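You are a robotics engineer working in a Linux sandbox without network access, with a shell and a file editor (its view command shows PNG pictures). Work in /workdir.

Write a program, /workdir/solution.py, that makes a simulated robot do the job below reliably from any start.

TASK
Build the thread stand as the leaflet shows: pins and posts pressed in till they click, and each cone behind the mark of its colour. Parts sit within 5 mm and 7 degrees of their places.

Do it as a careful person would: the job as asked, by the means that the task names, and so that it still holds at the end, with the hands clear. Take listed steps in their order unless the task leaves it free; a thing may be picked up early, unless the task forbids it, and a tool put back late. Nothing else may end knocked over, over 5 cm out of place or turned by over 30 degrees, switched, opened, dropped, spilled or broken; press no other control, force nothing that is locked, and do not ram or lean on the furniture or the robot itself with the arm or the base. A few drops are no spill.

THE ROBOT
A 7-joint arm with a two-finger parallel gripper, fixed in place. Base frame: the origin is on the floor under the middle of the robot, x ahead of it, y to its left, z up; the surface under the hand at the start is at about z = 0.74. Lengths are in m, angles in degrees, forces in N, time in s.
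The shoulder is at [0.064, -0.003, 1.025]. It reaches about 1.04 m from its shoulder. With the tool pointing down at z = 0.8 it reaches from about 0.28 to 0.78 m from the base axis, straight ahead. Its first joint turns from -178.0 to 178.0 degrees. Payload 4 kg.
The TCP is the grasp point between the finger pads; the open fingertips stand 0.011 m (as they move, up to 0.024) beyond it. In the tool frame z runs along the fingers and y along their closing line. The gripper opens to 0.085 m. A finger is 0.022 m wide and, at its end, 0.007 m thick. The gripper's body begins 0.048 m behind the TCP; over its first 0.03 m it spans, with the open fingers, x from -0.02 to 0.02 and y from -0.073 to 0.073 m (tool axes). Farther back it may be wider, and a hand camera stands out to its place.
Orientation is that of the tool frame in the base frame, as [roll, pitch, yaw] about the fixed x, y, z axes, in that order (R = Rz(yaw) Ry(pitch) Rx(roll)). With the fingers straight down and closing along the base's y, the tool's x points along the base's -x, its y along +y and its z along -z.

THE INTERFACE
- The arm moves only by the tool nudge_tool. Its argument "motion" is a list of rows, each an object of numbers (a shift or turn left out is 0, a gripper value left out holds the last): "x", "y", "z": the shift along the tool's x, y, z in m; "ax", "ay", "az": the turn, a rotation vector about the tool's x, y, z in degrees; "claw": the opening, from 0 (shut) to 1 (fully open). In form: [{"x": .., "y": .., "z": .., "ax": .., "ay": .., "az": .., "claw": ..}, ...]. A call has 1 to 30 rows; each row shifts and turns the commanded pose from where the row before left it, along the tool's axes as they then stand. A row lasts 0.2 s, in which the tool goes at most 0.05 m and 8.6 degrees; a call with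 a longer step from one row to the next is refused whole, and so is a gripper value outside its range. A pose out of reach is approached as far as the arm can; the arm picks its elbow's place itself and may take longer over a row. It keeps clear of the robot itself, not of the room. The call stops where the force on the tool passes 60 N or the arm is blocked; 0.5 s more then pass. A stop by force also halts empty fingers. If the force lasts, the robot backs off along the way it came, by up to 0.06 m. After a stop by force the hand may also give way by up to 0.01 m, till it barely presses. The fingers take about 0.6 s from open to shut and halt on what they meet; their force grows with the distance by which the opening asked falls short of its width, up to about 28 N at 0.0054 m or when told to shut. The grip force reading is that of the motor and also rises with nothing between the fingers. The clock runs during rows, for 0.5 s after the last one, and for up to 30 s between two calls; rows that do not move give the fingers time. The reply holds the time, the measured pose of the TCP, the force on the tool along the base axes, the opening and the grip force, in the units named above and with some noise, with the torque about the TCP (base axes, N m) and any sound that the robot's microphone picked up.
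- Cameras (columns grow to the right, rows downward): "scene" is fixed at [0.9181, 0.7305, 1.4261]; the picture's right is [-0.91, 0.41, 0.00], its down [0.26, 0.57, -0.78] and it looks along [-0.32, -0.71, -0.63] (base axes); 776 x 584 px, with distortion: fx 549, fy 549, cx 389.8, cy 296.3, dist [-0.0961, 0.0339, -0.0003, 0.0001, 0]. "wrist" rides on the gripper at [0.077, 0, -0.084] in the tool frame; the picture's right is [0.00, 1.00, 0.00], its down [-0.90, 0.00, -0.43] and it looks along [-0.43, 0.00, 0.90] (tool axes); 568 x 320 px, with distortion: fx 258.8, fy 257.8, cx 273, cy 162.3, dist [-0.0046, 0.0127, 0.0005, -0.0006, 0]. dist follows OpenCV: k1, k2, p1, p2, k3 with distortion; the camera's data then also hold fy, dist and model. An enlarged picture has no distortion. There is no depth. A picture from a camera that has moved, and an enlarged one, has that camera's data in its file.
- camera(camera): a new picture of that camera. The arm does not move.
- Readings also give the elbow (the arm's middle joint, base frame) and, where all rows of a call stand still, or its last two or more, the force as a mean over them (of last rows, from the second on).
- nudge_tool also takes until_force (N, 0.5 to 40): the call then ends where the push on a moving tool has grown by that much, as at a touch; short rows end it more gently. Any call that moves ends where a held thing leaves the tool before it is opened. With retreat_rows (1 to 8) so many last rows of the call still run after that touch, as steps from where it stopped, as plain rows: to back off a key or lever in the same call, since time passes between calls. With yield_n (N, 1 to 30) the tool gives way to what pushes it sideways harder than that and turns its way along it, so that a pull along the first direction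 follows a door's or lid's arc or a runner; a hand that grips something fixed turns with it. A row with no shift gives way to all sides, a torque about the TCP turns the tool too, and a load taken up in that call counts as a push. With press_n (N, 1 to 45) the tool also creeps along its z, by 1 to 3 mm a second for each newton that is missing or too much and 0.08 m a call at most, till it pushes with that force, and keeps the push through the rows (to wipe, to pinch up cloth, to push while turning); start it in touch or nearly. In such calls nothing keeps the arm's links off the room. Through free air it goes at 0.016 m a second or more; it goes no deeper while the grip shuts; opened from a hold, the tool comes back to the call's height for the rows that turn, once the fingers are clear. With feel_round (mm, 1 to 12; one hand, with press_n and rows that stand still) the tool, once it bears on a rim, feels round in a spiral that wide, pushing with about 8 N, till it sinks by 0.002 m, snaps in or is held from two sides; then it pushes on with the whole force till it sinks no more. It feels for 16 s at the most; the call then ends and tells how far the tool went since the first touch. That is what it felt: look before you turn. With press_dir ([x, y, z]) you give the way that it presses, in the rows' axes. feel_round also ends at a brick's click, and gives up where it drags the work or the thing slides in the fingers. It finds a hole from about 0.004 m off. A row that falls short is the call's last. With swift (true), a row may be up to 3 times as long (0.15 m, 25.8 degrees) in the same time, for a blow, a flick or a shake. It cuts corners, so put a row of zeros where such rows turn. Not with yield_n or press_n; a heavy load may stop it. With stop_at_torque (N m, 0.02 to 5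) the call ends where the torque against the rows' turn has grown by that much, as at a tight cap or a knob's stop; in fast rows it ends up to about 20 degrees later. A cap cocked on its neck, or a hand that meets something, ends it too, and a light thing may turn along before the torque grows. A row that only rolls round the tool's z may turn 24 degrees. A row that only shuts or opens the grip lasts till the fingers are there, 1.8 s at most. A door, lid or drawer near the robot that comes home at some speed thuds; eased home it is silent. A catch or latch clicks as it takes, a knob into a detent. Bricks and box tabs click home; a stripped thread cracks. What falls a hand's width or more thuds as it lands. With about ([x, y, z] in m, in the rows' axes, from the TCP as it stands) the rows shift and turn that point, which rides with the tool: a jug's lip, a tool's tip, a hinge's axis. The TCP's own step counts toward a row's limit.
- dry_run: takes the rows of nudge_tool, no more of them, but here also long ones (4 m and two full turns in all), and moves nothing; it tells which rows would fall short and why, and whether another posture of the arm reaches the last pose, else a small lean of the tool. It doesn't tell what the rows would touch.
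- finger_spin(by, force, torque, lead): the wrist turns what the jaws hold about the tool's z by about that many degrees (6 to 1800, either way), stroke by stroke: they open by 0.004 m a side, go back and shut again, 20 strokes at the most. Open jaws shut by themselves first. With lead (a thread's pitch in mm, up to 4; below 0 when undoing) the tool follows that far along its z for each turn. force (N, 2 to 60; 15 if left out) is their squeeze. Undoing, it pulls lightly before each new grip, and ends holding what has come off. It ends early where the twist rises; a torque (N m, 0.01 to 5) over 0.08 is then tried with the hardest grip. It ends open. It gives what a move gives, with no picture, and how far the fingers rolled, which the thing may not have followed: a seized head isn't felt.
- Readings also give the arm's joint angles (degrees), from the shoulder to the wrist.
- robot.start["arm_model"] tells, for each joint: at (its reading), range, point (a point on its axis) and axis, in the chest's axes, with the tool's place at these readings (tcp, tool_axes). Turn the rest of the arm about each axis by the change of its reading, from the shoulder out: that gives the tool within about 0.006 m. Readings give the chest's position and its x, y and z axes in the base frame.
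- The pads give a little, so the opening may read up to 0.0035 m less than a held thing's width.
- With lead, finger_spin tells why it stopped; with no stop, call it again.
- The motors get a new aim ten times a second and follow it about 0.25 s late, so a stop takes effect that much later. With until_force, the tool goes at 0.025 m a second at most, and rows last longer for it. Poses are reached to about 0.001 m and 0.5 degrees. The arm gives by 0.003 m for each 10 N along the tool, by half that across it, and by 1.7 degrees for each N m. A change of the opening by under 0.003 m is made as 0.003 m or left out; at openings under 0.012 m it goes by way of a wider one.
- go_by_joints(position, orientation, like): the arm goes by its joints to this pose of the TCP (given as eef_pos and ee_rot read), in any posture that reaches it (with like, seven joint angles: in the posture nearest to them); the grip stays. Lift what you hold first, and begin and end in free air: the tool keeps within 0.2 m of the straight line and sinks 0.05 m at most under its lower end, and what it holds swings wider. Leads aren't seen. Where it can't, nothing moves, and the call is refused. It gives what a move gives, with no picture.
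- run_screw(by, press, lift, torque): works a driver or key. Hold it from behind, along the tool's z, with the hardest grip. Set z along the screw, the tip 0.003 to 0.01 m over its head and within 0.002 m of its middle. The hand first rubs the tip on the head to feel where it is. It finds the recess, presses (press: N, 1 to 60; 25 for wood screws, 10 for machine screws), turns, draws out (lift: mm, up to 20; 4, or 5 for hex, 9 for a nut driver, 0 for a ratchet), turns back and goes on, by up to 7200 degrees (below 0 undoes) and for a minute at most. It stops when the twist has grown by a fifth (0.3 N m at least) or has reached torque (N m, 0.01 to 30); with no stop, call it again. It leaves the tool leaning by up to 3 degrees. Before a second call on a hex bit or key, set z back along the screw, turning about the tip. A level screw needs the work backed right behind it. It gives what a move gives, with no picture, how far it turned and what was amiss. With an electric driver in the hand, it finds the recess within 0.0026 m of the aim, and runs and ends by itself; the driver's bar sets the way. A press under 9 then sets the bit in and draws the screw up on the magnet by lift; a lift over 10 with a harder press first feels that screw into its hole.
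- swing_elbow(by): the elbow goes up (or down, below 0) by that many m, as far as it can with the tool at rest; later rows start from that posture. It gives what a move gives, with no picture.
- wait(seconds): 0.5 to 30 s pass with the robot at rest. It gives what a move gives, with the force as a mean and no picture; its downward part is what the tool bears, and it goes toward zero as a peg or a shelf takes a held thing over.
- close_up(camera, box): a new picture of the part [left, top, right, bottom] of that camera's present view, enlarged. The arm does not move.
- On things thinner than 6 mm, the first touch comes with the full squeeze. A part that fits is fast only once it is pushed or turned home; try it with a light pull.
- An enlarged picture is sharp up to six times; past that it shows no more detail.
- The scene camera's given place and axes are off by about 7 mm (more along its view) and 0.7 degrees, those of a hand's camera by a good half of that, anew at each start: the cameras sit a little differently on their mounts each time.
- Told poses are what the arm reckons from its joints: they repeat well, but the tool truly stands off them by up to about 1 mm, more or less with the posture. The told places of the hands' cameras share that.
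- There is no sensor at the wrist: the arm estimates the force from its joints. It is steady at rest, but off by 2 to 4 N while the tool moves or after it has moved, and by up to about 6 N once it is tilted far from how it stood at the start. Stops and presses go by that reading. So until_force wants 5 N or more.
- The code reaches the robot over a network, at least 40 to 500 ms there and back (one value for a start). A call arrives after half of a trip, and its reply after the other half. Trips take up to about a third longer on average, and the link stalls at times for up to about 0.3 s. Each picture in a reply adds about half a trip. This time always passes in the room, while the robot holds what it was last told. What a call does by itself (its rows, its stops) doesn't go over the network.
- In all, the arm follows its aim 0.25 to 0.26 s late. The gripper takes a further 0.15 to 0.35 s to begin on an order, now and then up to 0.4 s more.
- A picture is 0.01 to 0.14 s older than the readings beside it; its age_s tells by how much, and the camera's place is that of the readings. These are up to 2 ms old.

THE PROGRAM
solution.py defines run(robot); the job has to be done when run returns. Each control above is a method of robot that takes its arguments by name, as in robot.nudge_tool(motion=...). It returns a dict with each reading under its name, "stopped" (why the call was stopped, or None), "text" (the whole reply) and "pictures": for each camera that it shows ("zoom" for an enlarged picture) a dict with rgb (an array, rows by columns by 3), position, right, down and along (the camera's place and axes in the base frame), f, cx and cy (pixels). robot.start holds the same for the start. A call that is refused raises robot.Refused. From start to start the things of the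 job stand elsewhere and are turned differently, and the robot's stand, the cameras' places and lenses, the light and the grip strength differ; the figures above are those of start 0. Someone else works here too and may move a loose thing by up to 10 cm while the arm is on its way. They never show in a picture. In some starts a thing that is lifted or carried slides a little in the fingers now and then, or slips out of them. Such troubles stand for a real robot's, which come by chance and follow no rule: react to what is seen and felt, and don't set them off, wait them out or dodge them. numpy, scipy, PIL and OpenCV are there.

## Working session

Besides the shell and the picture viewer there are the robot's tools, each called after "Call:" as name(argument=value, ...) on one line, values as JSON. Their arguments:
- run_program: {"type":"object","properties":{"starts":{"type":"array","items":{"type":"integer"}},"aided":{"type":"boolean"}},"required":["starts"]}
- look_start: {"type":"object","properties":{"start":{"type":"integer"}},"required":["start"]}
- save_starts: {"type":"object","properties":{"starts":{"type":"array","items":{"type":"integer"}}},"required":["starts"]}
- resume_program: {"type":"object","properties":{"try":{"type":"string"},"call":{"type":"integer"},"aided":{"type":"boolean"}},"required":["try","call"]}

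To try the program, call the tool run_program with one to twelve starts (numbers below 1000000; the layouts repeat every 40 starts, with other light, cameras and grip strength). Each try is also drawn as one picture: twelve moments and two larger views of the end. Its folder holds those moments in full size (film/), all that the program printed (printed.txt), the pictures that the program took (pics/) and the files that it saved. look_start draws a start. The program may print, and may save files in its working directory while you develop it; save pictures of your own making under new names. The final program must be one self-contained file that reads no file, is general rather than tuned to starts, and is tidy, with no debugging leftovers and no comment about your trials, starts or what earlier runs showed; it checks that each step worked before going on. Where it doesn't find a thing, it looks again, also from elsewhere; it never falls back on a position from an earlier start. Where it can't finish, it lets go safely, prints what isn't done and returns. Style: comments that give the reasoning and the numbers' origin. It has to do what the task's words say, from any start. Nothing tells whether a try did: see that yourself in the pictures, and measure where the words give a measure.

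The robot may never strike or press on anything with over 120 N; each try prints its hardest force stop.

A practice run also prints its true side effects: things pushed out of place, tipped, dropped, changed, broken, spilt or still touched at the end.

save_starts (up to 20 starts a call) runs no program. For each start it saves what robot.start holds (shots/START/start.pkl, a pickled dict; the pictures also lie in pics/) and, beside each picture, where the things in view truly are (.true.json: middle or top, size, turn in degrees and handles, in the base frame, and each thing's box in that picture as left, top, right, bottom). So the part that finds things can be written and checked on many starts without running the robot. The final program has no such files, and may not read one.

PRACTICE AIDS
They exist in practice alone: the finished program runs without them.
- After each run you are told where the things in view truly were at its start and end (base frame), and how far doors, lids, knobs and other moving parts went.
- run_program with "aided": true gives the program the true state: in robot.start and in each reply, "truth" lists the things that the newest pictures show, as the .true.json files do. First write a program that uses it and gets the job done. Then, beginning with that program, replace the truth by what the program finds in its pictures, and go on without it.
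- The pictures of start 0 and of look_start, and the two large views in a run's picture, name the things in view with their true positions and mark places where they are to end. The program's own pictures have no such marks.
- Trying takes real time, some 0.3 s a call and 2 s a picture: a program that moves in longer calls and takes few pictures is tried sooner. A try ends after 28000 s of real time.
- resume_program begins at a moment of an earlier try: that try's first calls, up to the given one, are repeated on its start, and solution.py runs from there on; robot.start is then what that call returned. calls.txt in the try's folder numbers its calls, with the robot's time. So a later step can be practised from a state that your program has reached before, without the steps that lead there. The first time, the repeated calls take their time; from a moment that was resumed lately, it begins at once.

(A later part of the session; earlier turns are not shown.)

Call:
run_program(starts=[100,101,102,103,104,105,106,107,108,109], aided=true)

```text
start 100: the program ran to its end; ended at 464 s after 253 calls; force stops 0; side effects: none; picture: runs/012_start100/film.png
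truly, at the start (base frame, m): thread stand base middle [0.75, -0.01, 0.751], turned 90.0 degrees; felted saucer middle [0.75, -0.225, 0.753], turned 90.0 degrees; cone holder middle [0.754, 0.251, 0.768], turned 88.0 degrees; red overlocker cone middle [0.668, 0.335, 0.803], turned 88.0 degrees; felted saucer middle [0.66, -0.225, 0.753], turned 90.0 degrees; cone holder middle [0.664, 0.255, 0.768], turned 88.0 degrees; yellow overlocker cone middle [0.578, 0.339, 0.803], turned 88.0 degrees; felted saucer middle [0.57, -0.225, 0.753], turned 90.0 degrees; cone holder middle [0.575, 0.259, 0.768], turned 88.0 degrees; blue overlocker cone middle [0.758, 0.331, 0.803], turned 88.0 degrees; thread guide middle [0.66, -0.365, 0.761], turned 180.0 degrees; spool pin middle [0.752, 0.191, 0.81], turned 88.0 degrees; spool pin middle [0.662, 0.195, 0.81], turned 88.0 degrees; spool pin middle [0.572, 0.199, 0.81], turned 88.0 degrees; tall post middle [0.69, -0.305, 0.864], turned 90.0 degrees; tall post middle [0.59, -0.305, 0.864], turned 90.0 degrees
truly, at the end (base frame, m): thread stand base middle [0.69, -0.01, 0.751], turned 90.0 degrees; felted saucer middle [0.687, 0.068, 0.767], turned 161.0 degrees; red overlocker cone middle [0.686, -0.088, 0.828], turned 45.0 degrees; felted saucer middle [0.687, -0.01, 0.767], turned 164.0 degrees; yellow overlocker cone middle [0.687, -0.01, 0.828], turned 43.0 degrees; felted saucer middle [0.687, -0.089, 0.767], turned 161.0 degrees; blue overlocker cone middle [0.687, 0.067, 0.828], turned 58.0 degrees; thread guide middle [0.686, -0.009, 0.968], turned 90.0 degrees; tall post middle [0.686, 0.125, 0.865], turned 111.0 degrees; tall post middle [0.686, -0.145, 0.865], turned 115.0 degrees; thread stand leaflet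 middle [0.395, -0.035, 0.873], turned 89.0 degrees; cone board middle [0.665, 0.273, 0.754], turned 88.0 degrees; post board middle [0.66, -0.285, 0.754], turned 90.0 degrees
16.3 HELD thread stand base [0.75, -0.01, 0.751] -> [0.75, -0.01, 0.751] d [11.  0. -5.] tilt 0 0 yaw 90.0 90.0 tcp [ 0.8046 -0.0101  0.7579] w 0.0852 None []
18.2 HELD thread stand base [0.75, -0.01, 0.751] -> [0.729, -0.01, 0.751] d [  1.  -0. -11.] tilt 0 0 yaw 90.0 90.0 tcp [ 0.7832 -0.0099  0.7594] w 0.0855 None []
20.4 HELD thread stand base [0.729, -0.01, 0.751] -> [0.69, -0.01, 0.751] d [ 1. -0. -4.] tilt 0 0 yaw 90.0 90.0 tcp [ 0.7436 -0.0099  0.7582] w 0.0852 None []
--- pulled [0.69, -0.01, 0.751] 90.0
press 8.2 True
--- placed pin [ 0.001  0.    -0.014] 1
press 11.1 True
--- placed

start 101: the program ran to its end; ended at 410 s after 223 calls; force stops 0; side effects: none; picture: runs/012_start101/film.png
truly, at the start (base frame, m): thread stand base middle [0.75, -0.01, 0.751], turned 90.0 degrees; felted saucer middle [0.75, -0.225, 0.753], turned 90.0 degrees; cone holder middle [0.75, 0.247, 0.768], turned 90.0 degrees; red overlocker cone middle [0.66, 0.327, 0.803], turned 90.0 degrees; felted saucer middle [0.66, -0.225, 0.753], turned 90.0 degrees; cone holder middle [0.66, 0.247, 0.768], turned 90.0 degrees; yellow overlocker cone middle [0.57, 0.327, 0.803], turned 90.0 degrees; felted saucer middle [0.57, -0.225, 0.753], turned 90.0 degrees; cone holder middle [0.57, 0.247, 0.768], turned 90.0 degrees; blue overlocker cone middle [0.75, 0.327, 0.803], turned 90.0 degrees; thread guide middle [0.66, -0.365, 0.761], turned 180.0 degrees; spool pin middle [0.75, 0.187, 0.81], turned 90.0 degrees; spool pin middle [0.66, 0.187, 0.81], turned 90.0 degrees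; spool pin middle [0.57, 0.187, 0.81], turned 90.0 degrees; tall post middle [0.69, -0.305, 0.864], turned 90.0 degrees; tall post middle [0.59, -0.305, 0.864], turned 90.0 degrees
truly, at the end (base frame, m): thread stand base middle [0.689, -0.01, 0.751], turned 90.0 degrees; felted saucer middle [0.686, 0.068, 0.767], turned 161.0 degrees; red overlocker cone middle [0.686, -0.088, 0.828], turned 45.0 degrees; felted saucer middle [0.686, -0.011, 0.767], turned 160.0 degrees; yellow overlocker cone middle [0.686, -0.009, 0.828], turned 45.0 degrees; felted saucer middle [0.686, -0.088, 0.767], turned 167.0 degrees; blue overlocker cone middle [0.685, 0.068, 0.828], turned 60.0 degrees; thread guide middle [0.663, -0.366, 0.761], turned 180.0 degrees; tall post middle [0.685, 0.125, 0.865], turned 115.0 degrees; tall post middle [0.686, -0.145, 0.865], turned 114.0 degrees; post board middle [0.666, -0.286, 0.754], turned 90.0 degrees
16.6 HELD thread stand base [0.75, -0.01, 0.751] -> [0.75, -0.01, 0.751] d [10.  0. -5.] tilt 0 0 yaw 90.0 90.0 tcp [ 0.805  -0.0106  0.7581] w 0.0851 None []
18.4 HELD thread stand base [0.75, -0.01, 0.751] -> [0.73, -0.01, 0.751] d [  2.  -0. -12.] tilt 0 0 yaw 90.0 90.0 tcp [ 0.7838 -0.0101  0.7602] w 0.0851 None []
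20.5 HELD thread stand base [0.73, -0.01, 0.751] -> [0.689, -0.01, 0.751] d [-0.  0. -3.] tilt 0 0 yaw 90.0 90.0 tcp [ 0.7436 -0.0102  0.7585] w 0.0851 None []
--- pulled [0.689, -0.01, 0.751] 90.0
press 9.7 True
--- placed pin [ 0.     0.    -0.014] 0
press 9.4 True
--- placed

start 102: the program ran to its end; ended at 429 s after 222 calls; force stops 0; side effects: none; picture: runs/012_start102/film.png
truly, at the start (base frame, m): thread stand base middle [0.75, -0.01, 0.751], turned 90.0 degrees; felted saucer middle [0.75, -0.225, 0.753], turned 90.0 degrees; cone holder middle [0.75, 0.247, 0.768], turned 90.0 degrees; red overlocker cone middle [0.66, 0.327, 0.803], turned 90.0 degrees; felted saucer middle [0.66, -0.225, 0.753], turned 90.0 degrees; cone holder middle [0.66, 0.247, 0.768], turned 90.0 degrees; yellow overlocker cone middle [0.57, 0.327, 0.803], turned 90.0 degrees; felted saucer middle [0.57, -0.225, 0.753], turned 90.0 degrees; cone holder middle [0.57, 0.247, 0.768], turned 90.0 degrees; blue overlocker cone middle [0.75, 0.327, 0.803], turned 90.0 degrees; thread guide middle [0.66, -0.365, 0.761], turned 180.0 degrees; spool pin middle [0.75, 0.187, 0.81], turned 90.0 degrees; spool pin middle [0.66, 0.187, 0.81], turned 90.0 degrees; spool pin middle [0.57, 0.187, 0.81], turned 90.0 degrees; tall post middle [0.69, -0.305, 0.864], turned 90.0 degrees; tall post middle [0.59, -0.305, 0.864], turned 90.0 degrees
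truly, at the end (base frame, m): thread stand base middle [0.691, -0.01, 0.751], turned 90.0 degrees; felted saucer middle [0.687, 0.068, 0.767], turned 161.0 degrees; red overlocker cone middle [0.687, -0.088, 0.828], turned 45.0 degrees; felted saucer middle [0.688, -0.01, 0.767], turned 161.0 degrees; yellow overlocker cone middle [0.687, -0.009, 0.828], turned 45.0 degrees; felted saucer middle [0.688, -0.089, 0.767], turned 164.0 degrees; blue overlocker cone middle [0.688, 0.068, 0.828], turned 60.0 degrees; thread guide middle [0.687, -0.01, 0.968], turned 90.0 degrees; tall post middle [0.686, 0.125, 0.865], turned 114.0 degrees; tall post middle [0.687, -0.145, 0.865], turned 114.0 degrees; thread stand leaflet middle [0.396, 0.013, 0.873], turned 90.0 degrees; cone board middle [0.66, 0.265, 0.754], turned 90.0 degrees; post board middle [0.665, -0.287, 0.754], turned 90.0 degrees
15.9 HELD thread stand base [0.75, -0.01, 0.751] -> [0.75, -0.01, 0.751] d [10. -0. -5.] tilt 0 0 yaw 90.0 90.0 tcp [ 0.8054 -0.0096  0.7582] w 0.0853 None []
17.6 HELD thread stand base [0.75, -0.01, 0.751] -> [0.731, -0.01, 0.751] d [  2.  -0. -14.] tilt 0 0 yaw 90.0 90.0 tcp [ 0.7852 -0.0095  0.7621] w 0.0853 None []
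--- pulled [0.691, -0.01, 0.751] 90.0
press 8.0 True
--- placed pin [ 0.     0.    -0.014] 1
press 9.0 True
--- placed pin [ 0.001  0.    -0.014] 1
83.7 HELD spool pin [0.57, 0.186, 0.81] -> [0.57, 0.186, 0.833] d [  0.  -0. -17.] tilt 0 0 yaw 90.0 90.0 tcp [0.5699 0.1866 0.888

start 103: the program ran to its end; ended at 458 s after 255 calls; force stops 0; side effects: none; picture: runs/012_start103/film.png
truly, at the start (base frame, m): thread stand base middle [0.75, -0.01, 0.751], turned 90.0 degrees; felted saucer middle [0.75, -0.225, 0.753], turned 90.0 degrees; cone holder middle [0.75, 0.247, 0.768], turned 90.0 degrees; red overlocker cone middle [0.66, 0.327, 0.803], turned 90.0 degrees; felted saucer middle [0.66, -0.225, 0.753], turned 90.0 degrees; cone holder middle [0.66, 0.247, 0.768], turned 90.0 degrees; yellow overlocker cone middle [0.57, 0.327, 0.803], turned 90.0 degrees; felted saucer middle [0.57, -0.225, 0.753], turned 90.0 degrees; cone holder middle [0.57, 0.247, 0.768], turned 90.0 degrees; blue overlocker cone middle [0.75, 0.327, 0.803], turned 90.0 degrees; thread guide middle [0.66, -0.365, 0.761], turned 180.0 degrees; spool pin middle [0.75, 0.187, 0.81], turned 90.0 degrees; spool pin middle [0.66, 0.187, 0.81], turned 90.0 degrees; spool pin middle [0.57, 0.187, 0.81], turned 90.0 degrees; tall post middle [0.69, -0.305, 0.864], turned 90.0 degrees; tall post middle [0.59, -0.305, 0.864], turned 90.0 degrees
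truly, at the end (base frame, m): thread stand base middle [0.69, -0.01, 0.751], turned 90.0 degrees; felted saucer middle [0.687, 0.068, 0.767], turned 162.0 degrees; red overlocker cone middle [0.687, -0.087, 0.828], turned 45.0 degrees; felted saucer middle [0.686, -0.01, 0.767], turned 159.0 degrees; yellow overlocker cone middle [0.685, -0.01, 0.828], turned 45.0 degrees; felted saucer middle [0.686, -0.088, 0.767], turned 159.0 degrees; blue overlocker cone middle [0.687, 0.068, 0.828], turned 60.0 degrees; thread guide middle [0.685, -0.011, 0.888], turned 90.0 degrees; tall post middle [0.808, 0.125, 0.757], turned 88.0 degrees; tall post middle [0.607, -0.147, 0.761], turned 89.0 degrees; thread stand leaflet middle [0.392, -0.014, 0.873], turned 90.0 degrees; cone board middle [0.66, 0.265, 0.754], turned 90.0 degrees; post board middle [0.665, -0.301, 0.754], turned 88.0 degrees
16.0 HELD thread stand base [0.75, -0.01, 0.751] -> [0.75, -0.01, 0.751] d [ 9.  0. -5.] tilt 0 0 yaw 90.0 90.0 tcp [ 0.8056 -0.0102  0.7575] w 0.0848 None []
17.8 HELD thread stand base [0.75, -0.01, 0.751] -> [0.729, -0.01, 0.751] d [  1.  -1. -13.] tilt 0 0 yaw 90.0 90.0 tcp [ 0.7836 -0.0095  0.7608] w 0.0851 None []
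20.0 HELD thread stand base [0.729, -0.01, 0.751] -> [0.69, -0.01, 0.751] d [ 1.  0. -3.] tilt 0 0 yaw 90.0 90.0 tcp [ 0.7443 -0.0099  0.7589] w 0.0851 None []
--- pulled [0.69, -0.01, 0.751] 90.0
press 13.8 True
--- placed pin [ 0.     0.    -0.014] 1
press 14.1 True
--- place

start 104: the program ran to its end; ended at 465 s after 223 calls; force stops 0; side effects: none; picture: runs/012_start104/film.png
truly, at the start (base frame, m): thread stand base middle [0.75, -0.01, 0.751], turned 90.0 degrees; felted saucer middle [0.75, -0.225, 0.753], turned 90.0 degrees; cone holder middle [0.75, 0.247, 0.768], turned 90.0 degrees; red overlocker cone middle [0.66, 0.327, 0.803], turned 90.0 degrees; felted saucer middle [0.66, -0.225, 0.753], turned 90.0 degrees; cone holder middle [0.66, 0.247, 0.768], turned 90.0 degrees; yellow overlocker cone middle [0.57, 0.327, 0.803], turned 90.0 degrees; felted saucer middle [0.57, -0.225, 0.753], turned 90.0 degrees; cone holder middle [0.57, 0.247, 0.768], turned 90.0 degrees; blue overlocker cone middle [0.75, 0.327, 0.803], turned 90.0 degrees; thread guide middle [0.66, -0.365, 0.761], turned 180.0 degrees; spool pin middle [0.75, 0.187, 0.81], turned 90.0 degrees; spool pin middle [0.66, 0.187, 0.81], turned 90.0 degrees; spool pin middle [0.57, 0.187, 0.81], turned 90.0 degrees; tall post middle [0.69, -0.305, 0.864], turned 90.0 degrees; tall post middle [0.59, -0.305, 0.864], turned 90.0 degrees
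truly, at the end (base frame, m): thread stand base middle [0.69, -0.01, 0.751], turned 90.0 degrees; felted saucer middle [0.686, 0.067, 0.767], turned 161.0 degrees; red overlocker cone middle [0.686, -0.087, 0.828], turned 45.0 degrees; felted saucer middle [0.687, -0.01, 0.767], turned 161.0 degrees; yellow overlocker cone middle [0.687, -0.01, 0.828], turned 45.0 degrees; felted saucer middle [0.686, -0.089, 0.767], turned 162.0 degrees; blue overlocker cone middle [0.686, 0.068, 0.828], turned 60.0 degrees; thread guide middle [0.687, -0.009, 0.968], turned 90.0 degrees; tall post middle [0.686, 0.125, 0.865], turned 114.0 degrees; tall post middle [0.686, -0.145, 0.865], turned 114.0 degrees; thread stand leaflet middle [0.389, -0.017, 0.873], turned 88.0 degrees; cone board middle [0.66, 0.265, 0.754], turned 90.0 degrees; post board middle [0.66, -0.285, 0.754], turned 90.0 degrees
17.5 HELD thread stand base [0.75, -0.01, 0.751] -> [0.75, -0.01, 0.751] d [10. -0. -4.] tilt 0 0 yaw 90.0 90.0 tcp [ 0.8047 -0.0106  0.7575] w 0.0853 None []
19.4 HELD thread stand base [0.75, -0.01, 0.751] -> [0.73, -0.01, 0.751] d [  1.  -0. -12.] tilt 0 0 yaw 90.0 90.0 tcp [ 0.7837 -0.0104  0.7601] w 0.0853 None []
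21.8 HELD thread stand base [0.73, -0.01, 0.751] -> [0.69, -0.01, 0.751] d [ 1. -0. -3.] tilt 0 0 yaw 90.0 90.0 tcp [ 0.7437 -0.0104  0.7589] w 0.0853 None []
--- pulled [0.69, -0.01, 0.751] 90.0
press 9.6 True
--- placed pin [ 0.     0.    -0.014] 0
press 9.8 True
--- placed pi

start 105: the program ran to its end; ended at 543 s after 254 calls; force stops 0; side effects: none; picture: runs/012_start105/film.png
truly, at the start (base frame, m): thread stand base middle [0.75, -0.01, 0.751], turned 90.0 degrees; felted saucer middle [0.75, -0.225, 0.753], turned 90.0 degrees; cone holder middle [0.75, 0.247, 0.768], turned 90.0 degrees; red overlocker cone middle [0.66, 0.327, 0.803], turned 90.0 degrees; felted saucer middle [0.66, -0.225, 0.753], turned 90.0 degrees; cone holder middle [0.66, 0.247, 0.768], turned 90.0 degrees; yellow overlocker cone middle [0.57, 0.327, 0.803], turned 90.0 degrees; felted saucer middle [0.57, -0.225, 0.753], turned 90.0 degrees; cone holder middle [0.57, 0.247, 0.768], turned 90.0 degrees; blue overlocker cone middle [0.75, 0.327, 0.803], turned 90.0 degrees; thread guide middle [0.66, -0.365, 0.761], turned 180.0 degrees; spool pin middle [0.75, 0.187, 0.81], turned 90.0 degrees; spool pin middle [0.66, 0.187, 0.81], turned 90.0 degrees; spool pin middle [0.57, 0.187, 0.81], turned 90.0 degrees; tall post middle [0.69, -0.305, 0.864], turned 90.0 degrees; tall post middle [0.59, -0.305, 0.864], turned 90.0 degrees
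truly, at the end (base frame, m): thread stand base middle [0.69, -0.01, 0.751], turned 90.0 degrees; felted saucer middle [0.686, 0.068, 0.767], turned 160.0 degrees; red overlocker cone middle [0.686, -0.088, 0.828], turned 45.0 degrees; felted saucer middle [0.686, -0.011, 0.767], turned 154.0 degrees; yellow overlocker cone middle [0.687, -0.01, 0.828], turned 45.0 degrees; felted saucer middle [0.687, -0.088, 0.767], turned 161.0 degrees; blue overlocker cone middle [0.687, 0.068, 0.828], turned 60.0 degrees; thread guide middle [0.686, -0.01, 0.968], turned 90.0 degrees; tall post middle [0.686, 0.125, 0.865], turned 115.0 degrees; tall post middle [0.687, -0.145, 0.865], turned 115.0 degrees; thread stand leaflet middle [0.385, 0.0, 0.873], turned 90.0 degrees; cone board middle [0.66, 0.265, 0.754], turned 90.0 degrees; post board middle [0.66, -0.285, 0.754], turned 90.0 degrees
18.0 HELD thread stand base [0.75, -0.01, 0.751] -> [0.75, -0.01, 0.751] d [10. -0. -4.] tilt 0 0 yaw 90.0 90.0 tcp [ 0.8056 -0.0101  0.7576] w 0.0851 None []
20.2 HELD thread stand base [0.75, -0.01, 0.751] -> [0.73, -0.01, 0.751] d [  2.  -0. -13.] tilt 0 0 yaw 90.0 90.0 tcp [ 0.7838 -0.0099  0.7602] w 0.0851 None []
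22.7 HELD thread stand base [0.73, -0.01, 0.751] -> [0.69, -0.01, 0.751] d [-0.  0. -3.] tilt 0 0 yaw 90.0 90.0 tcp [ 0.7446 -0.0099  0.7588] w 0.0857 None []
--- pulled [0.69, -0.01, 0.751] 90.0
press 8.5 True
--- placed pin [ 0.     0.    -0.014] 1
press 7.0 True
--- placed pi

start 106: the program ran to its end; ended at 433 s after 252 calls; force stops 0; side effects: none; picture: runs/012_start106/film.png
truly, at the start (base frame, m): thread stand base middle [0.75, -0.01, 0.751], turned 90.0 degrees; felted saucer middle [0.75, -0.225, 0.753], turned 90.0 degrees; cone holder middle [0.75, 0.247, 0.768], turned 90.0 degrees; red overlocker cone middle [0.66, 0.327, 0.803], turned 90.0 degrees; felted saucer middle [0.66, -0.225, 0.753], turned 90.0 degrees; cone holder middle [0.66, 0.247, 0.768], turned 90.0 degrees; yellow overlocker cone middle [0.57, 0.327, 0.803], turned 90.0 degrees; felted saucer middle [0.57, -0.225, 0.753], turned 90.0 degrees; cone holder middle [0.57, 0.247, 0.768], turned 90.0 degrees; blue overlocker cone middle [0.75, 0.327, 0.803], turned 90.0 degrees; thread guide middle [0.66, -0.365, 0.761], turned 180.0 degrees; spool pin middle [0.75, 0.187, 0.81], turned 90.0 degrees; spool pin middle [0.66, 0.187, 0.81], turned 90.0 degrees; spool pin middle [0.57, 0.187, 0.81], turned 90.0 degrees; tall post middle [0.69, -0.305, 0.864], turned 90.0 degrees; tall post middle [0.59, -0.305, 0.864], turned 90.0 degrees
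truly, at the end (base frame, m): thread stand base middle [0.69, -0.01, 0.751], turned 90.0 degrees; felted saucer middle [0.687, 0.068, 0.767], turned 162.0 degrees; red overlocker cone middle [0.686, -0.088, 0.828], turned 45.0 degrees; felted saucer middle [0.687, -0.01, 0.767], turned 163.0 degrees; yellow overlocker cone middle [0.687, -0.01, 0.828], turned 45.0 degrees; felted saucer middle [0.687, -0.088, 0.767], turned 162.0 degrees; blue overlocker cone middle [0.686, 0.068, 0.828], turned 58.0 degrees; thread guide middle [0.686, -0.009, 0.968], turned 90.0 degrees; tall post middle [0.686, 0.125, 0.865], turned 115.0 degrees; tall post middle [0.686, -0.145, 0.865], turned 114.0 degrees; thread stand leaflet middle [0.393, 0.085, 0.873], turned 89.0 degrees; cone board middle [0.66, 0.265, 0.754], turned 90.0 degrees; post board middle [0.66, -0.285, 0.754], turned 90.0 degrees
15.8 HELD thread stand base [0.75, -0.01, 0.751] -> [0.75, -0.01, 0.751] d [10. -0. -5.] tilt 0 0 yaw 90.0 90.0 tcp [ 0.8054 -0.0093  0.7579] w 0.0853 None []
17.6 HELD thread stand base [0.75, -0.01, 0.751] -> [0.73, -0.01, 0.751] d [  2.   0. -12.] tilt 0 0 yaw 90.0 90.0 tcp [ 0.784  -0.0094  0.7595] w 0.0853 None []
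19.7 HELD thread stand base [0.73, -0.01, 0.751] -> [0.69, -0.01, 0.751] d [-0. -0. -3.] tilt 0 0 yaw 90.0 90.0 tcp [ 0.7446 -0.0093  0.7585] w 0.0853 None []
--- pulled [0.69, -0.01, 0.751] 90.0
press 6.7 True
--- placed pin [ 0.     0.    -0.014] 1
press 9.4 True
--- placed pi

start 107: the program ran to its end; ended at 441 s after 245 calls; force stops 0; side effects: none; picture: runs/012_start107/film.png
truly, at the start (base frame, m): thread stand base middle [0.75, -0.01, 0.751], turned 90.0 degrees; felted saucer middle [0.75, -0.225, 0.753], turned 90.0 degrees; cone holder middle [0.75, 0.247, 0.768], turned 90.0 degrees; red overlocker cone middle [0.66, 0.327, 0.803], turned 90.0 degrees; felted saucer middle [0.66, -0.225, 0.753], turned 90.0 degrees; cone holder middle [0.66, 0.247, 0.768], turned 90.0 degrees; yellow overlocker cone middle [0.57, 0.327, 0.803], turned 90.0 degrees; felted saucer middle [0.57, -0.225, 0.753], turned 90.0 degrees; cone holder middle [0.57, 0.247, 0.768], turned 90.0 degrees; blue overlocker cone middle [0.75, 0.327, 0.803], turned 90.0 degrees; thread guide middle [0.66, -0.365, 0.761], turned 180.0 degrees; spool pin middle [0.75, 0.187, 0.81], turned 90.0 degrees; spool pin middle [0.66, 0.187, 0.81], turned 90.0 degrees; spool pin middle [0.57, 0.187, 0.81], turned 90.0 degrees; tall post middle [0.69, -0.305, 0.864], turned 90.0 degrees; tall post middle [0.59, -0.305, 0.864], turned 90.0 degrees
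truly, at the end (base frame, m): thread stand base middle [0.69, -0.01, 0.751], turned 90.0 degrees; felted saucer middle [0.686, 0.068, 0.767], turned 162.0 degrees; red overlocker cone middle [0.685, -0.088, 0.828], turned 45.0 degrees; felted saucer middle [0.686, -0.01, 0.767], turned 162.0 degrees; yellow overlocker cone middle [0.686, -0.01, 0.828], turned 45.0 degrees; felted saucer middle [0.686, -0.088, 0.767], turned 162.0 degrees; blue overlocker cone middle [0.686, 0.068, 0.828], turned 59.0 degrees; thread guide middle [0.686, -0.009, 0.968], turned 90.0 degrees; tall post middle [0.685, 0.125, 0.865], turned 114.0 degrees; tall post middle [0.686, -0.145, 0.865], turned 114.0 degrees; thread stand leaflet middle [0.391, -0.009, 0.873], turned 90.0 degrees; cone board middle [0.66, 0.265, 0.754], turned 90.0 degrees; post board middle [0.666, -0.286, 0.754], turned 90.0 degrees
16.4 HELD thread stand base [0.75, -0.01, 0.751] -> [0.75, -0.01, 0.751] d [10. -0. -5.] tilt 0 0 yaw 90.0 90.0 tcp [ 0.805  -0.0102  0.758 ] w 0.0852 None []
18.3 HELD thread stand base [0.75, -0.01, 0.751] -> [0.73, -0.01, 0.751] d [  1.  -0. -12.] tilt 0 0 yaw 90.0 90.0 tcp [ 0.7843 -0.0097  0.7604] w 0.0852 None []
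20.6 HELD thread stand base [0.73, -0.01, 0.751] -> [0.691, -0.01, 0.751] d [ 1. -0. -3.] tilt 0 0 yaw 90.0 90.0 tcp [ 0.7447 -0.0098  0.7589] w 0.0852 None []
--- pulled [0.69, -0.01, 0.751] 90.0
press 7.3 True
--- placed pin [ 0.     0.    -0.013] 1
press 10.5 True
--- placed

start 108: the program ran to its end; ended at 481 s after 226 calls; force stops 0; side effects: none; picture: runs/012_start108/film.png
truly, at the start (base frame, m): thread stand base middle [0.75, -0.01, 0.751], turned 90.0 degrees; felted saucer middle [0.75, -0.225, 0.753], turned 90.0 degrees; cone holder middle [0.76, 0.251, 0.768], turned 88.0 degrees; red overlocker cone middle [0.673, 0.335, 0.803], turned 88.0 degrees; felted saucer middle [0.66, -0.225, 0.753], turned 90.0 degrees; cone holder middle [0.67, 0.255, 0.768], turned 88.0 degrees; yellow overlocker cone middle [0.583, 0.338, 0.803], turned 88.0 degrees; felted saucer middle [0.57, -0.225, 0.753], turned 90.0 degrees; cone holder middle [0.58, 0.258, 0.768], turned 88.0 degrees; blue overlocker cone middle [0.763, 0.331, 0.803], turned 88.0 degrees; thread guide middle [0.66, -0.365, 0.761], turned 180.0 degrees; spool pin middle [0.757, 0.191, 0.81], turned 88.0 degrees; spool pin middle [0.668, 0.195, 0.81], turned 88.0 degrees; spool pin middle [0.578, 0.199, 0.81], turned 88.0 degrees; tall post middle [0.69, -0.305, 0.864], turned 90.0 degrees; tall post middle [0.59, -0.305, 0.864], turned 90.0 degrees
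truly, at the end (base frame, m): thread stand base middle [0.69, -0.01, 0.751], turned 90.0 degrees; felted saucer middle [0.687, 0.068, 0.767], turned 161.0 degrees; red overlocker cone middle [0.686, -0.087, 0.828], turned 43.0 degrees; felted saucer middle [0.686, -0.01, 0.767], turned 161.0 degrees; yellow overlocker cone middle [0.687, -0.01, 0.828], turned 42.0 degrees; felted saucer middle [0.686, -0.088, 0.767], turned 162.0 degrees; blue overlocker cone middle [0.687, 0.068, 0.828], turned 58.0 degrees; thread guide middle [0.686, -0.011, 0.968], turned 90.0 degrees; tall post middle [0.687, 0.125, 0.865], turned 114.0 degrees; tall post middle [0.685, -0.145, 0.865], turned 114.0 degrees; thread stand leaflet middle [0.389, -0.019, 0.873], turned 92.0 degrees; cone board middle [0.671, 0.273, 0.754], turned 88.0 degrees; post board middle [0.66, -0.285, 0.754], turned 90.0 degrees
17.6 HELD thread stand base [0.75, -0.01, 0.751] -> [0.75, -0.01, 0.751] d [10.  0. -4.] tilt 0 0 yaw 90.0 90.0 tcp [ 0.8056 -0.0104  0.7576] w 0.0849 None []
19.6 HELD thread stand base [0.75, -0.01, 0.751] -> [0.73, -0.01, 0.751] d [  2.  -0. -12.] tilt 0 0 yaw 90.0 90.0 tcp [ 0.7841 -0.0102  0.76  ] w 0.0852 None []
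22.0 HELD thread stand base [0.73, -0.01, 0.751] -> [0.69, -0.01, 0.751] d [ 1.  0. -3.] tilt 0 0 yaw 90.0 90.0 tcp [ 0.7441 -0.0103  0.7587] w 0.0852 None []
--- pulled [0.69, -0.01, 0.751] 90.0
press 9.2 True
--- placed pin [ 0.     0.    -0.014] 1
press 8.9 True
--- placed pi

start 109: the program ran to its end; ended at 284 s after 149 calls; force stops 0; side effects: none; picture: runs/012_start109/film.png
truly, at the start (base frame, m): thread stand base middle [0.75, -0.01, 0.751], turned 90.0 degrees; felted saucer middle [0.75, -0.225, 0.753], turned 90.0 degrees; cone holder middle [0.757, 0.253, 0.768], turned 89.0 degrees; red overlocker cone middle [0.668, 0.334, 0.803], turned 89.0 degrees; felted saucer middle [0.66, -0.225, 0.753], turned 90.0 degrees; cone holder middle [0.667, 0.254, 0.768], turned 89.0 degrees; yellow overlocker cone middle [0.578, 0.336, 0.803], turned 89.0 degrees; felted saucer middle [0.57, -0.225, 0.753], turned 90.0 degrees; cone holder middle [0.577, 0.256, 0.768], turned 89.0 degrees; blue overlocker cone middle [0.758, 0.333, 0.803], turned 89.0 degrees; thread guide middle [0.66, -0.365, 0.761], turned 180.0 degrees; spool pin middle [0.756, 0.193, 0.81], turned 89.0 degrees; spool pin middle [0.666, 0.194, 0.81], turned 89.0 degrees; spool pin middle [0.576, 0.196, 0.81], turned 89.0 degrees; tall post middle [0.69, -0.305, 0.864], turned 90.0 degrees; tall post middle [0.59, -0.305, 0.864], turned 90.0 degrees
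truly, at the end (base frame, m): thread stand base middle [0.69, -0.01, 0.751], turned 90.0 degrees; felted saucer middle [0.686, 0.068, 0.767], turned 162.0 degrees; cone holder middle [0.686, 0.067, 0.793], turned 14.0 degrees; red overlocker cone middle [0.669, 0.332, 0.803], turned 89.0 degrees; felted saucer middle [0.687, -0.01, 0.767], turned 161.0 degrees; cone holder middle [0.686, -0.01, 0.793], turned 14.0 degrees; yellow overlocker cone middle [0.578, 0.336, 0.803], turned 89.0 degrees; felted saucer middle [0.686, -0.088, 0.767], turned 161.0 degrees; cone holder middle [0.686, -0.089, 0.793], turned 7.0 degrees; blue overlocker cone middle [0.758, 0.333, 0.803], turned 89.0 degrees; thread guide middle [0.66, -0.365, 0.761], turned 180.0 degrees; spool pin middle [0.686, 0.067, 0.811], turned 74.0 degrees; spool pin middle [0.687, -0.01, 0.812], turned 74.0 degrees; spool pin middle [0.686, -0.089, 0.811], turned 74.0 degrees; tall post middle [0.69, -0.305, 0.864], turned 90.0 degrees; tall post middle [0.59, -0.305, 0.864], turned 90.0 degrees
16.2 HELD thread stand base [0.75, -0.01, 0.751] -> [0.75, -0.01, 0.751] d [10. -0. -6.] tilt 0 0 yaw 90.0 90.0 tcp [ 0.8053 -0.0104  0.7585] w 0.0851 None []
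18.0 HELD thread stand base [0.75, -0.01, 0.751] -> [0.73, -0.01, 0.751] d [  1.  -0. -12.] tilt 0 0 yaw 90.0 90.0 tcp [ 0.7844 -0.01    0.7607] w 0.0851 None []
20.2 HELD thread stand base [0.73, -0.01, 0.751] -> [0.69, -0.01, 0.751] d [ 1. -0. -3.] tilt 0 0 yaw 90.0 90.0 tcp [ 0.7437 -0.0098  0.7591] w 0.0851 None []
--- pulled [0.69, -0.01, 0.751] 90.0
press 9.3 True
--- placed pin [ 0.001  0.    -0.014] 1
press 7.5 True
--- placed pi
```

```bash
cd /workdir; ls; ls runs; ls runs/012_start101; for s in 101 103 109; do echo == $s; tail -n +4 runs/012_start$s/events.txt | head -50; done
```

```text
my
pics
runs
shots
solution.py
start0
002_start1
004_start2
005_start3
006_start3
007_start3
008_start3
009_start3
010_start3
011_start3
012_start100
012_start101
012_start102
012_start103
012_start104
012_start105
012_start106
012_start107
012_start108
012_start109
calls.txt
events.txt
film
film.png
lost.pkl
lost.png
pics
printed.txt
solution.py
== 101
--- pulled [0.689, -0.01, 0.751] 90.0
press 9.7 True
--- placed pin [ 0.     0.    -0.014] 0
press 9.4 True
--- placed pin [ 0.001  0.    -0.014] 0
press 10.3 True
--- placed pin [ 0.     0.    -0.014] 1
--- placed saucer [0.001 0.    0.   ] 0
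134.4 loose tall post [0.69, -0.305, 0.864] -> [0.696, -0.306, 0.864] d [ 6. -1.  0.] tilt 0 0 yaw 90.0 90.0 tcp [ 0.6584 -0.2189  0.771 ] w 0.0531 None []
134.4 loose tall post [0.59, -0.305, 0.864] -> [0.596, -0.306, 0.864] d [ 6. -1.  0.] tilt 0 0 yaw 90.0 90.0 tcp [ 0.6584 -0.2189  0.771 ] w 0.0531 None []
134.4 loose thread guide [0.66, -0.365, 0.761] -> [0.664, -0.366, 0.761] d [ 4. -1.  0.] tilt 0 0 yaw 180.0 180.0 tcp [ 0.6584 -0.2189  0.771 ] w 0.0531 None []
134.4 loose felted saucer [0.57, -0.225, 0.753] -> [0.574, -0.225, 0.753] d [4. 0. 0.] tilt 0 0 yaw 90.0 90.0 tcp [ 0.6584 -0.2189  0.771 ] w 0.0531 None []
--- placed saucer [ 0.001 -0.001  0.   ] 0
--- placed saucer [0.001 0.001 0.   ] 0
--- placed holder [0.    0.    0.011] 0
--- placed holder [0.001 0.    0.011] 0
--- placed holder [0.    0.001 0.011] 0
--- placed red overlocker cone [0.001 0.    0.011] 0
--- placed yellow overlocker cone [0.001 0.001 0.011] 0
--- placed blue overlocker cone [0.    0.    0.011] 0
press 11.0 True
--- placed post [ 0.     0.    -0.014] 0
press 11.2 True
--- placed post [ 0.001  0.    -0.014] 0
409.1 HELD thread guide [0.664, -0.367, 0.761] -> [0.663, -0.366, 0.761] d [ -2.   1. -40.] tilt 0 0 yaw 180.0 180.0 tcp [ 0.6604 -0.3666  0.8166] w 0.0 stopped in row 7: the held thing left the tool; the commanded pose is now the measured one []
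LOST
410.1 HELD thread guide [0.663, -0.366, 0.761] -> [0.663, -0.366, 0.761] d [ -0.   0. -20.] tilt 0 0 yaw 180.0 180.0 tcp [ 0.6605 -0.3668  0.8366] w 0.0 None []
== 103
--- pulled [0.69, -0.01, 0.751] 90.0
press 13.8 True
--- placed pin [ 0.     0.    -0.014] 1
press 14.1 True
--- placed pin [ 0.     0.    -0.014] 0
press 11.9 True
--- placed pin [ 0.     0.    -0.014] 0
104.2 loose felted saucer [0.75, -0.225, 0.753] -> [0.738, -0.249, 0.753] d [-12. -24.   0.] tilt 0 0 yaw 90.0 91.0 tcp [ 0.7474 -0.2183  0.8267] w 0.0688 None []
105.0 loose felted saucer [0.738, -0.249, 0.753] -> [0.723, -0.279, 0.753] d [-15. -30.   0.] tilt 0 0 yaw 91.0 92.0 tcp [ 0.7476 -0.2182  0.8277] w 0.0688 None []
108.5 loose tall post [0.69, -0.305, 0.864] -> [0.689, -0.313, 0.864] d [-1. -8.  0.] tilt 0 4 yaw 90.0 91.0 tcp [ 0.7208 -0.2716  0.8276] w 0.0688 None []
111.7 loose tall post [0.689, -0.314, 0.864] -> [0.691, -0.316, 0.864] d [ 2. -2.  0.] tilt 4 5 yaw 91.0 91.0 tcp [ 0.7201 -0.2728  0.7787] w 0.0715 None []
113.6 loose felted saucer [0.723, -0.28, 0.753] -> [0.729, -0.288, 0.753] d [ 6. -8.  0.] tilt 0 0 yaw 92.0 93.0 tcp [ 0.7236 -0.2702  0.772 ] w 0.0525 None []
113.6 loose felted saucer [0.66, -0.226, 0.753] -> [0.669, -0.232, 0.753] d [ 9. -6.  0.] tilt 0 0 yaw 90.0 89.0 tcp [ 0.7236 -0.2702  0.772 ] w 0.0525 None []
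113.6 loose felted saucer [0.57, -0.226, 0.753] -> [0.579, -0.231, 0.753] d [ 9. -5.  0.] tilt 0 0 yaw 90.0 89.0 tcp [ 0.7236 -0.2702  0.772 ] w 0.0525 None []
113.6 loose tall post [0.691, -0.316, 0.864] -> [0.701, -0.323, 0.864] d [10. -7.  0.] tilt 5 5 yaw 91.0 89.0 tcp [ 0.7236 -0.2702  0.772 ] w 0.0525 None []
113.6 loose tall post [0.59, -0.306, 0.864] -> [0.594, -0.308, 0.864] d [ 4. -2.  0.] tilt 0 4 yaw 90.0 89.0 tcp [ 0.7236 -0.2702  0.772 ] w 0.0525 None []
113.6 loose thread guide [0.66, -0.366, 0.761] -> [0.667, -0.372, 0.761] d [ 7. -6.  0.] tilt 0 0 yaw 180.0 179.0 tcp [ 0.7236 -0.2702  0.772 ] w 0.0525 None []
115.4 loose felted saucer [0.669, -0.232, 0.753] -> [0.666, -0.235, 0.753] d [-3. -3.  0.] tilt 0 0 yaw 89.0 89.0 tcp [ 0.7208 -0.2723  0.8033] w 0.0525 None []
115.4 loose felted saucer [0.579, -0.231, 0.753] -> [0.576, -0.233, 0.753] d [-3. -2.  0.] tilt 0 0 yaw 89.0 89.0 tcp [ 0.7208 -0.2723  0.8033] w 0.0525 None []
115.4 loose tall post [0.701, -0.323, 0.864] -> [0.697, -0.326, 0.864] d [-4. -3.  0.] tilt 5 5 yaw 89.0 89.0 tcp [ 0.7208 -0.2723  0.8033] w 0.0525 None []
115.4 loose tall post [0.594, -0.308, 0.864] -> [0.591, -0.31, 0.864] d [-3. -2.  0.] tilt 4 5 yaw 89.0 88.0 tcp [ 0.7208 -0.2723  0.8033] w 0.0525 None []
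115.4 loose thread guide [0.667, -0.372, 0.761] -> [0.663, -0.375, 0.761] d [-4. -3.  0.] tilt 0 0 yaw 179.0 179.0 tcp [ 0.7208 -0.2723  0.8033] w 0.0525 None []
--- placed saucer [0.001 0.    0.   ] 0
--- placed saucer [0.    0.001 0.   ] 0
--- placed saucer [0. 0. 0.] 0
--- placed holder [0.002 0.    0.011] 0
--- placed holder [0.001 0.001 0.011] 0
--- placed holder [0.001 0.    0.011] 0
--- placed red overlocker cone [0.001 0.001 0.011] 0
--- placed yellow overlocker cone [-0.001  0.     0.011] 0
--- placed blue overlocker cone [0.001 0.    0.011] 0
364.3 loose tall post [0.697, -0.326, 0.864] -> [0.697, -0.326, 0.865] d [0. 0. 1.] tilt 5 2 yaw 89.0 87.0 tcp [ 0.6968 -0.3259  0.9507] w 0.0099 None []
364.3 loose tall post [0.591, -0.31, 0.864] -> [0.588, -0.313, 0.864] d [-3. -3.  0.] tilt 5 5 yaw 88.0 87.0 tcp [ 0.6968 -0.3259  0.9507] w 0.0099 None []
364.3 loose thread guide [0.663, -0.375, 0.761] -> [0.661, -0.377, 0.761] d [-2. -2.  0.] tilt 0 0 yaw 179.0 178.0 tcp [ 0.6968 -0.3259  0.9507] w 0.0099 None []
381.8 HELD tall post [0.689, 0.126, 0.878] -> [0.687, 0.126, 0.878] d [-1. -0.  8.] tilt 3 3 yaw 111.0 105.0 tcp [0.6861 0.1265 0.9555] w 0.0096 None []
384.2 HELD tall post [0.688, 0.126, 0.878] -> [0.688, 0.126, 0.878] d [ 1.  0. 10.] tilt 3 3 yaw 105.0 105.0 tcp [0.6859 0.1263 0.946 ] w 0.0096 None []
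387.6 HELD tall post [0.69, 0.126, 0.878] -> [0.688, 0.126, 0.878] d [ 1. -0. 11.] tilt 4 3 yaw 105.0 105.0 tcp [0.6851 0.1265 0.9352] w 0.0096 None []
press 23.9 False
391.9 loose tall post [0.688, 0.126, 0.878] -> [0.808, 0.125, 0.757] d [ 120.   -1. -121.] tilt 4 97 yaw 105.0 88.0 tcp [0.6867 0.1263 0.9348] w 0.0397 None []
--- placed post [ 0.122  0.    -0.026] 97
417.8 HELD tall post [0.687, -0.146, 0.878] -> [0.686, -0.146, 0.878] d [-3. -0.  0.] tilt 4 4 yaw 110.0 110.0 tcp [ 0.686  -0.1444  0.9645] w 0.0096 None []
418.6 HELD tall post [0.686, -0.146, 0.878] -> [0.685, -0.146, 0.878] d [0. 1. 4.] tilt 4 5 yaw 110.0 110.0 tcp [ 0.6847 -0.1451  0.9606] w 0.0096 None []
420.9 HELD tall post [0.686, -0.146, 0.878] -> [0.685, -0.146, 0.878] d [-2. -1.  2.] tilt 4 4 yaw 108.0 106.0 tcp [ 0.6858 -0.1441  0.9583] w 0.0096 None []
421.7 HELD tall post [0.685, -0.146, 0.878] -> [0.684, -0.146, 0.878] d [1. 0. 6.] tilt 4 5 yaw 106.0 104.0 tcp [ 0.6842 -0.1443  0.9527] w 0.0096 None []
423.3 HELD tall post [0.684, -0.146, 0.878] -> [0.684, -0.146, 0.878] d [-2.  0.  5.] tilt 5 5 yaw 105.0 104.0 tcp [ 0.6856 -0.1443  0.9476] w 0.0096 None []
press 39.1 False
430.5 loose tall post [0.682, -0.146, 0.878] -> [0.607, -0.147, 0.761] d [ -75.   -1. -117.] tilt 3 99 yaw 105.0 89.0 tcp [ 0.6843 -0.1437  1.0239] w 0.0403 None []
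--- placed post [-0.079 -0.002 -0.026] 99
455.0 HELD thread guide [0.686, -0.01, 0.994] -> [0.686, -0.011, 0.958] d [ 1. -2.  0.] tilt 0 0 yaw 91.0 91.0 tcp [ 0.6857 -0.0041  0.9736] w 0.0221 None []
456.2 loose thread guide [0.686, -0.011, 0.958] -> [0.685, -0.011, 0.888] d [ -1.   0. -70.] tilt 0 0 yaw 91.0 90.0 tcp [ 0.6857 -0.0042  0.9734] w 0.0403 None []
== 109
--- pulled [0.69, -0.01, 0.751] 90.0
press 9.3 True
--- placed pin [ 0.001  0.    -0.014] 1
press 7.5 True
--- placed pin [ 0.     0.    -0.013] 0
press 11.3 True
--- placed pin [ 0.     0.    -0.014] 1
--- placed saucer [0. 0. 0.] 0
--- placed saucer [0.001 0.    0.   ] 0
--- placed saucer [0. 0. 0.] 0
--- placed holder [ 0.    -0.001  0.011] 0
--- placed holder [0.    0.    0.011] 0
--- placed holder [ 0.    -0.001  0.011] 0
277.6 HELD red overlocker cone [0.669, 0.335, 0.844] -> [0.669, 0.332, 0.803] d [  -0.   -3. -161.] tilt 0 0 yaw 89.0 89.0 tcp [0.6662 0.332  1.0005] w 0.0307 stopped in row 5: the held thing left the tool; the commanded pose is now the measured one ['heard: thud']
281.4 HELD red overlocker cone [0.669, 0.332, 0.803] -> [0.669, 0.332, 0.803] d [-14. 421.   0.] tilt 0 0 yaw 89.0 89.0 tcp [ 0.6816 -0.0882  1.0001] w 0.0 None []
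282.5 HELD red overlocker cone [0.669, 0.332, 0.803] -> [0.669, 0.332, 0.803] d [-3. -0. 27.] tilt 0 0 yaw 89.0 89.0 tcp [ 0.6815 -0.088   0.9729] w 0.0 None []
LOST
283.3 HELD red overlocker cone [0.669, 0.332, 0.803] -> [0.669, 0.332, 0.803] d [  1.   0. -20.] tilt 0 0 yaw 89.0 89.0 tcp [ 0.6809 -0.0881  0.9926] w 0.0 None []
```

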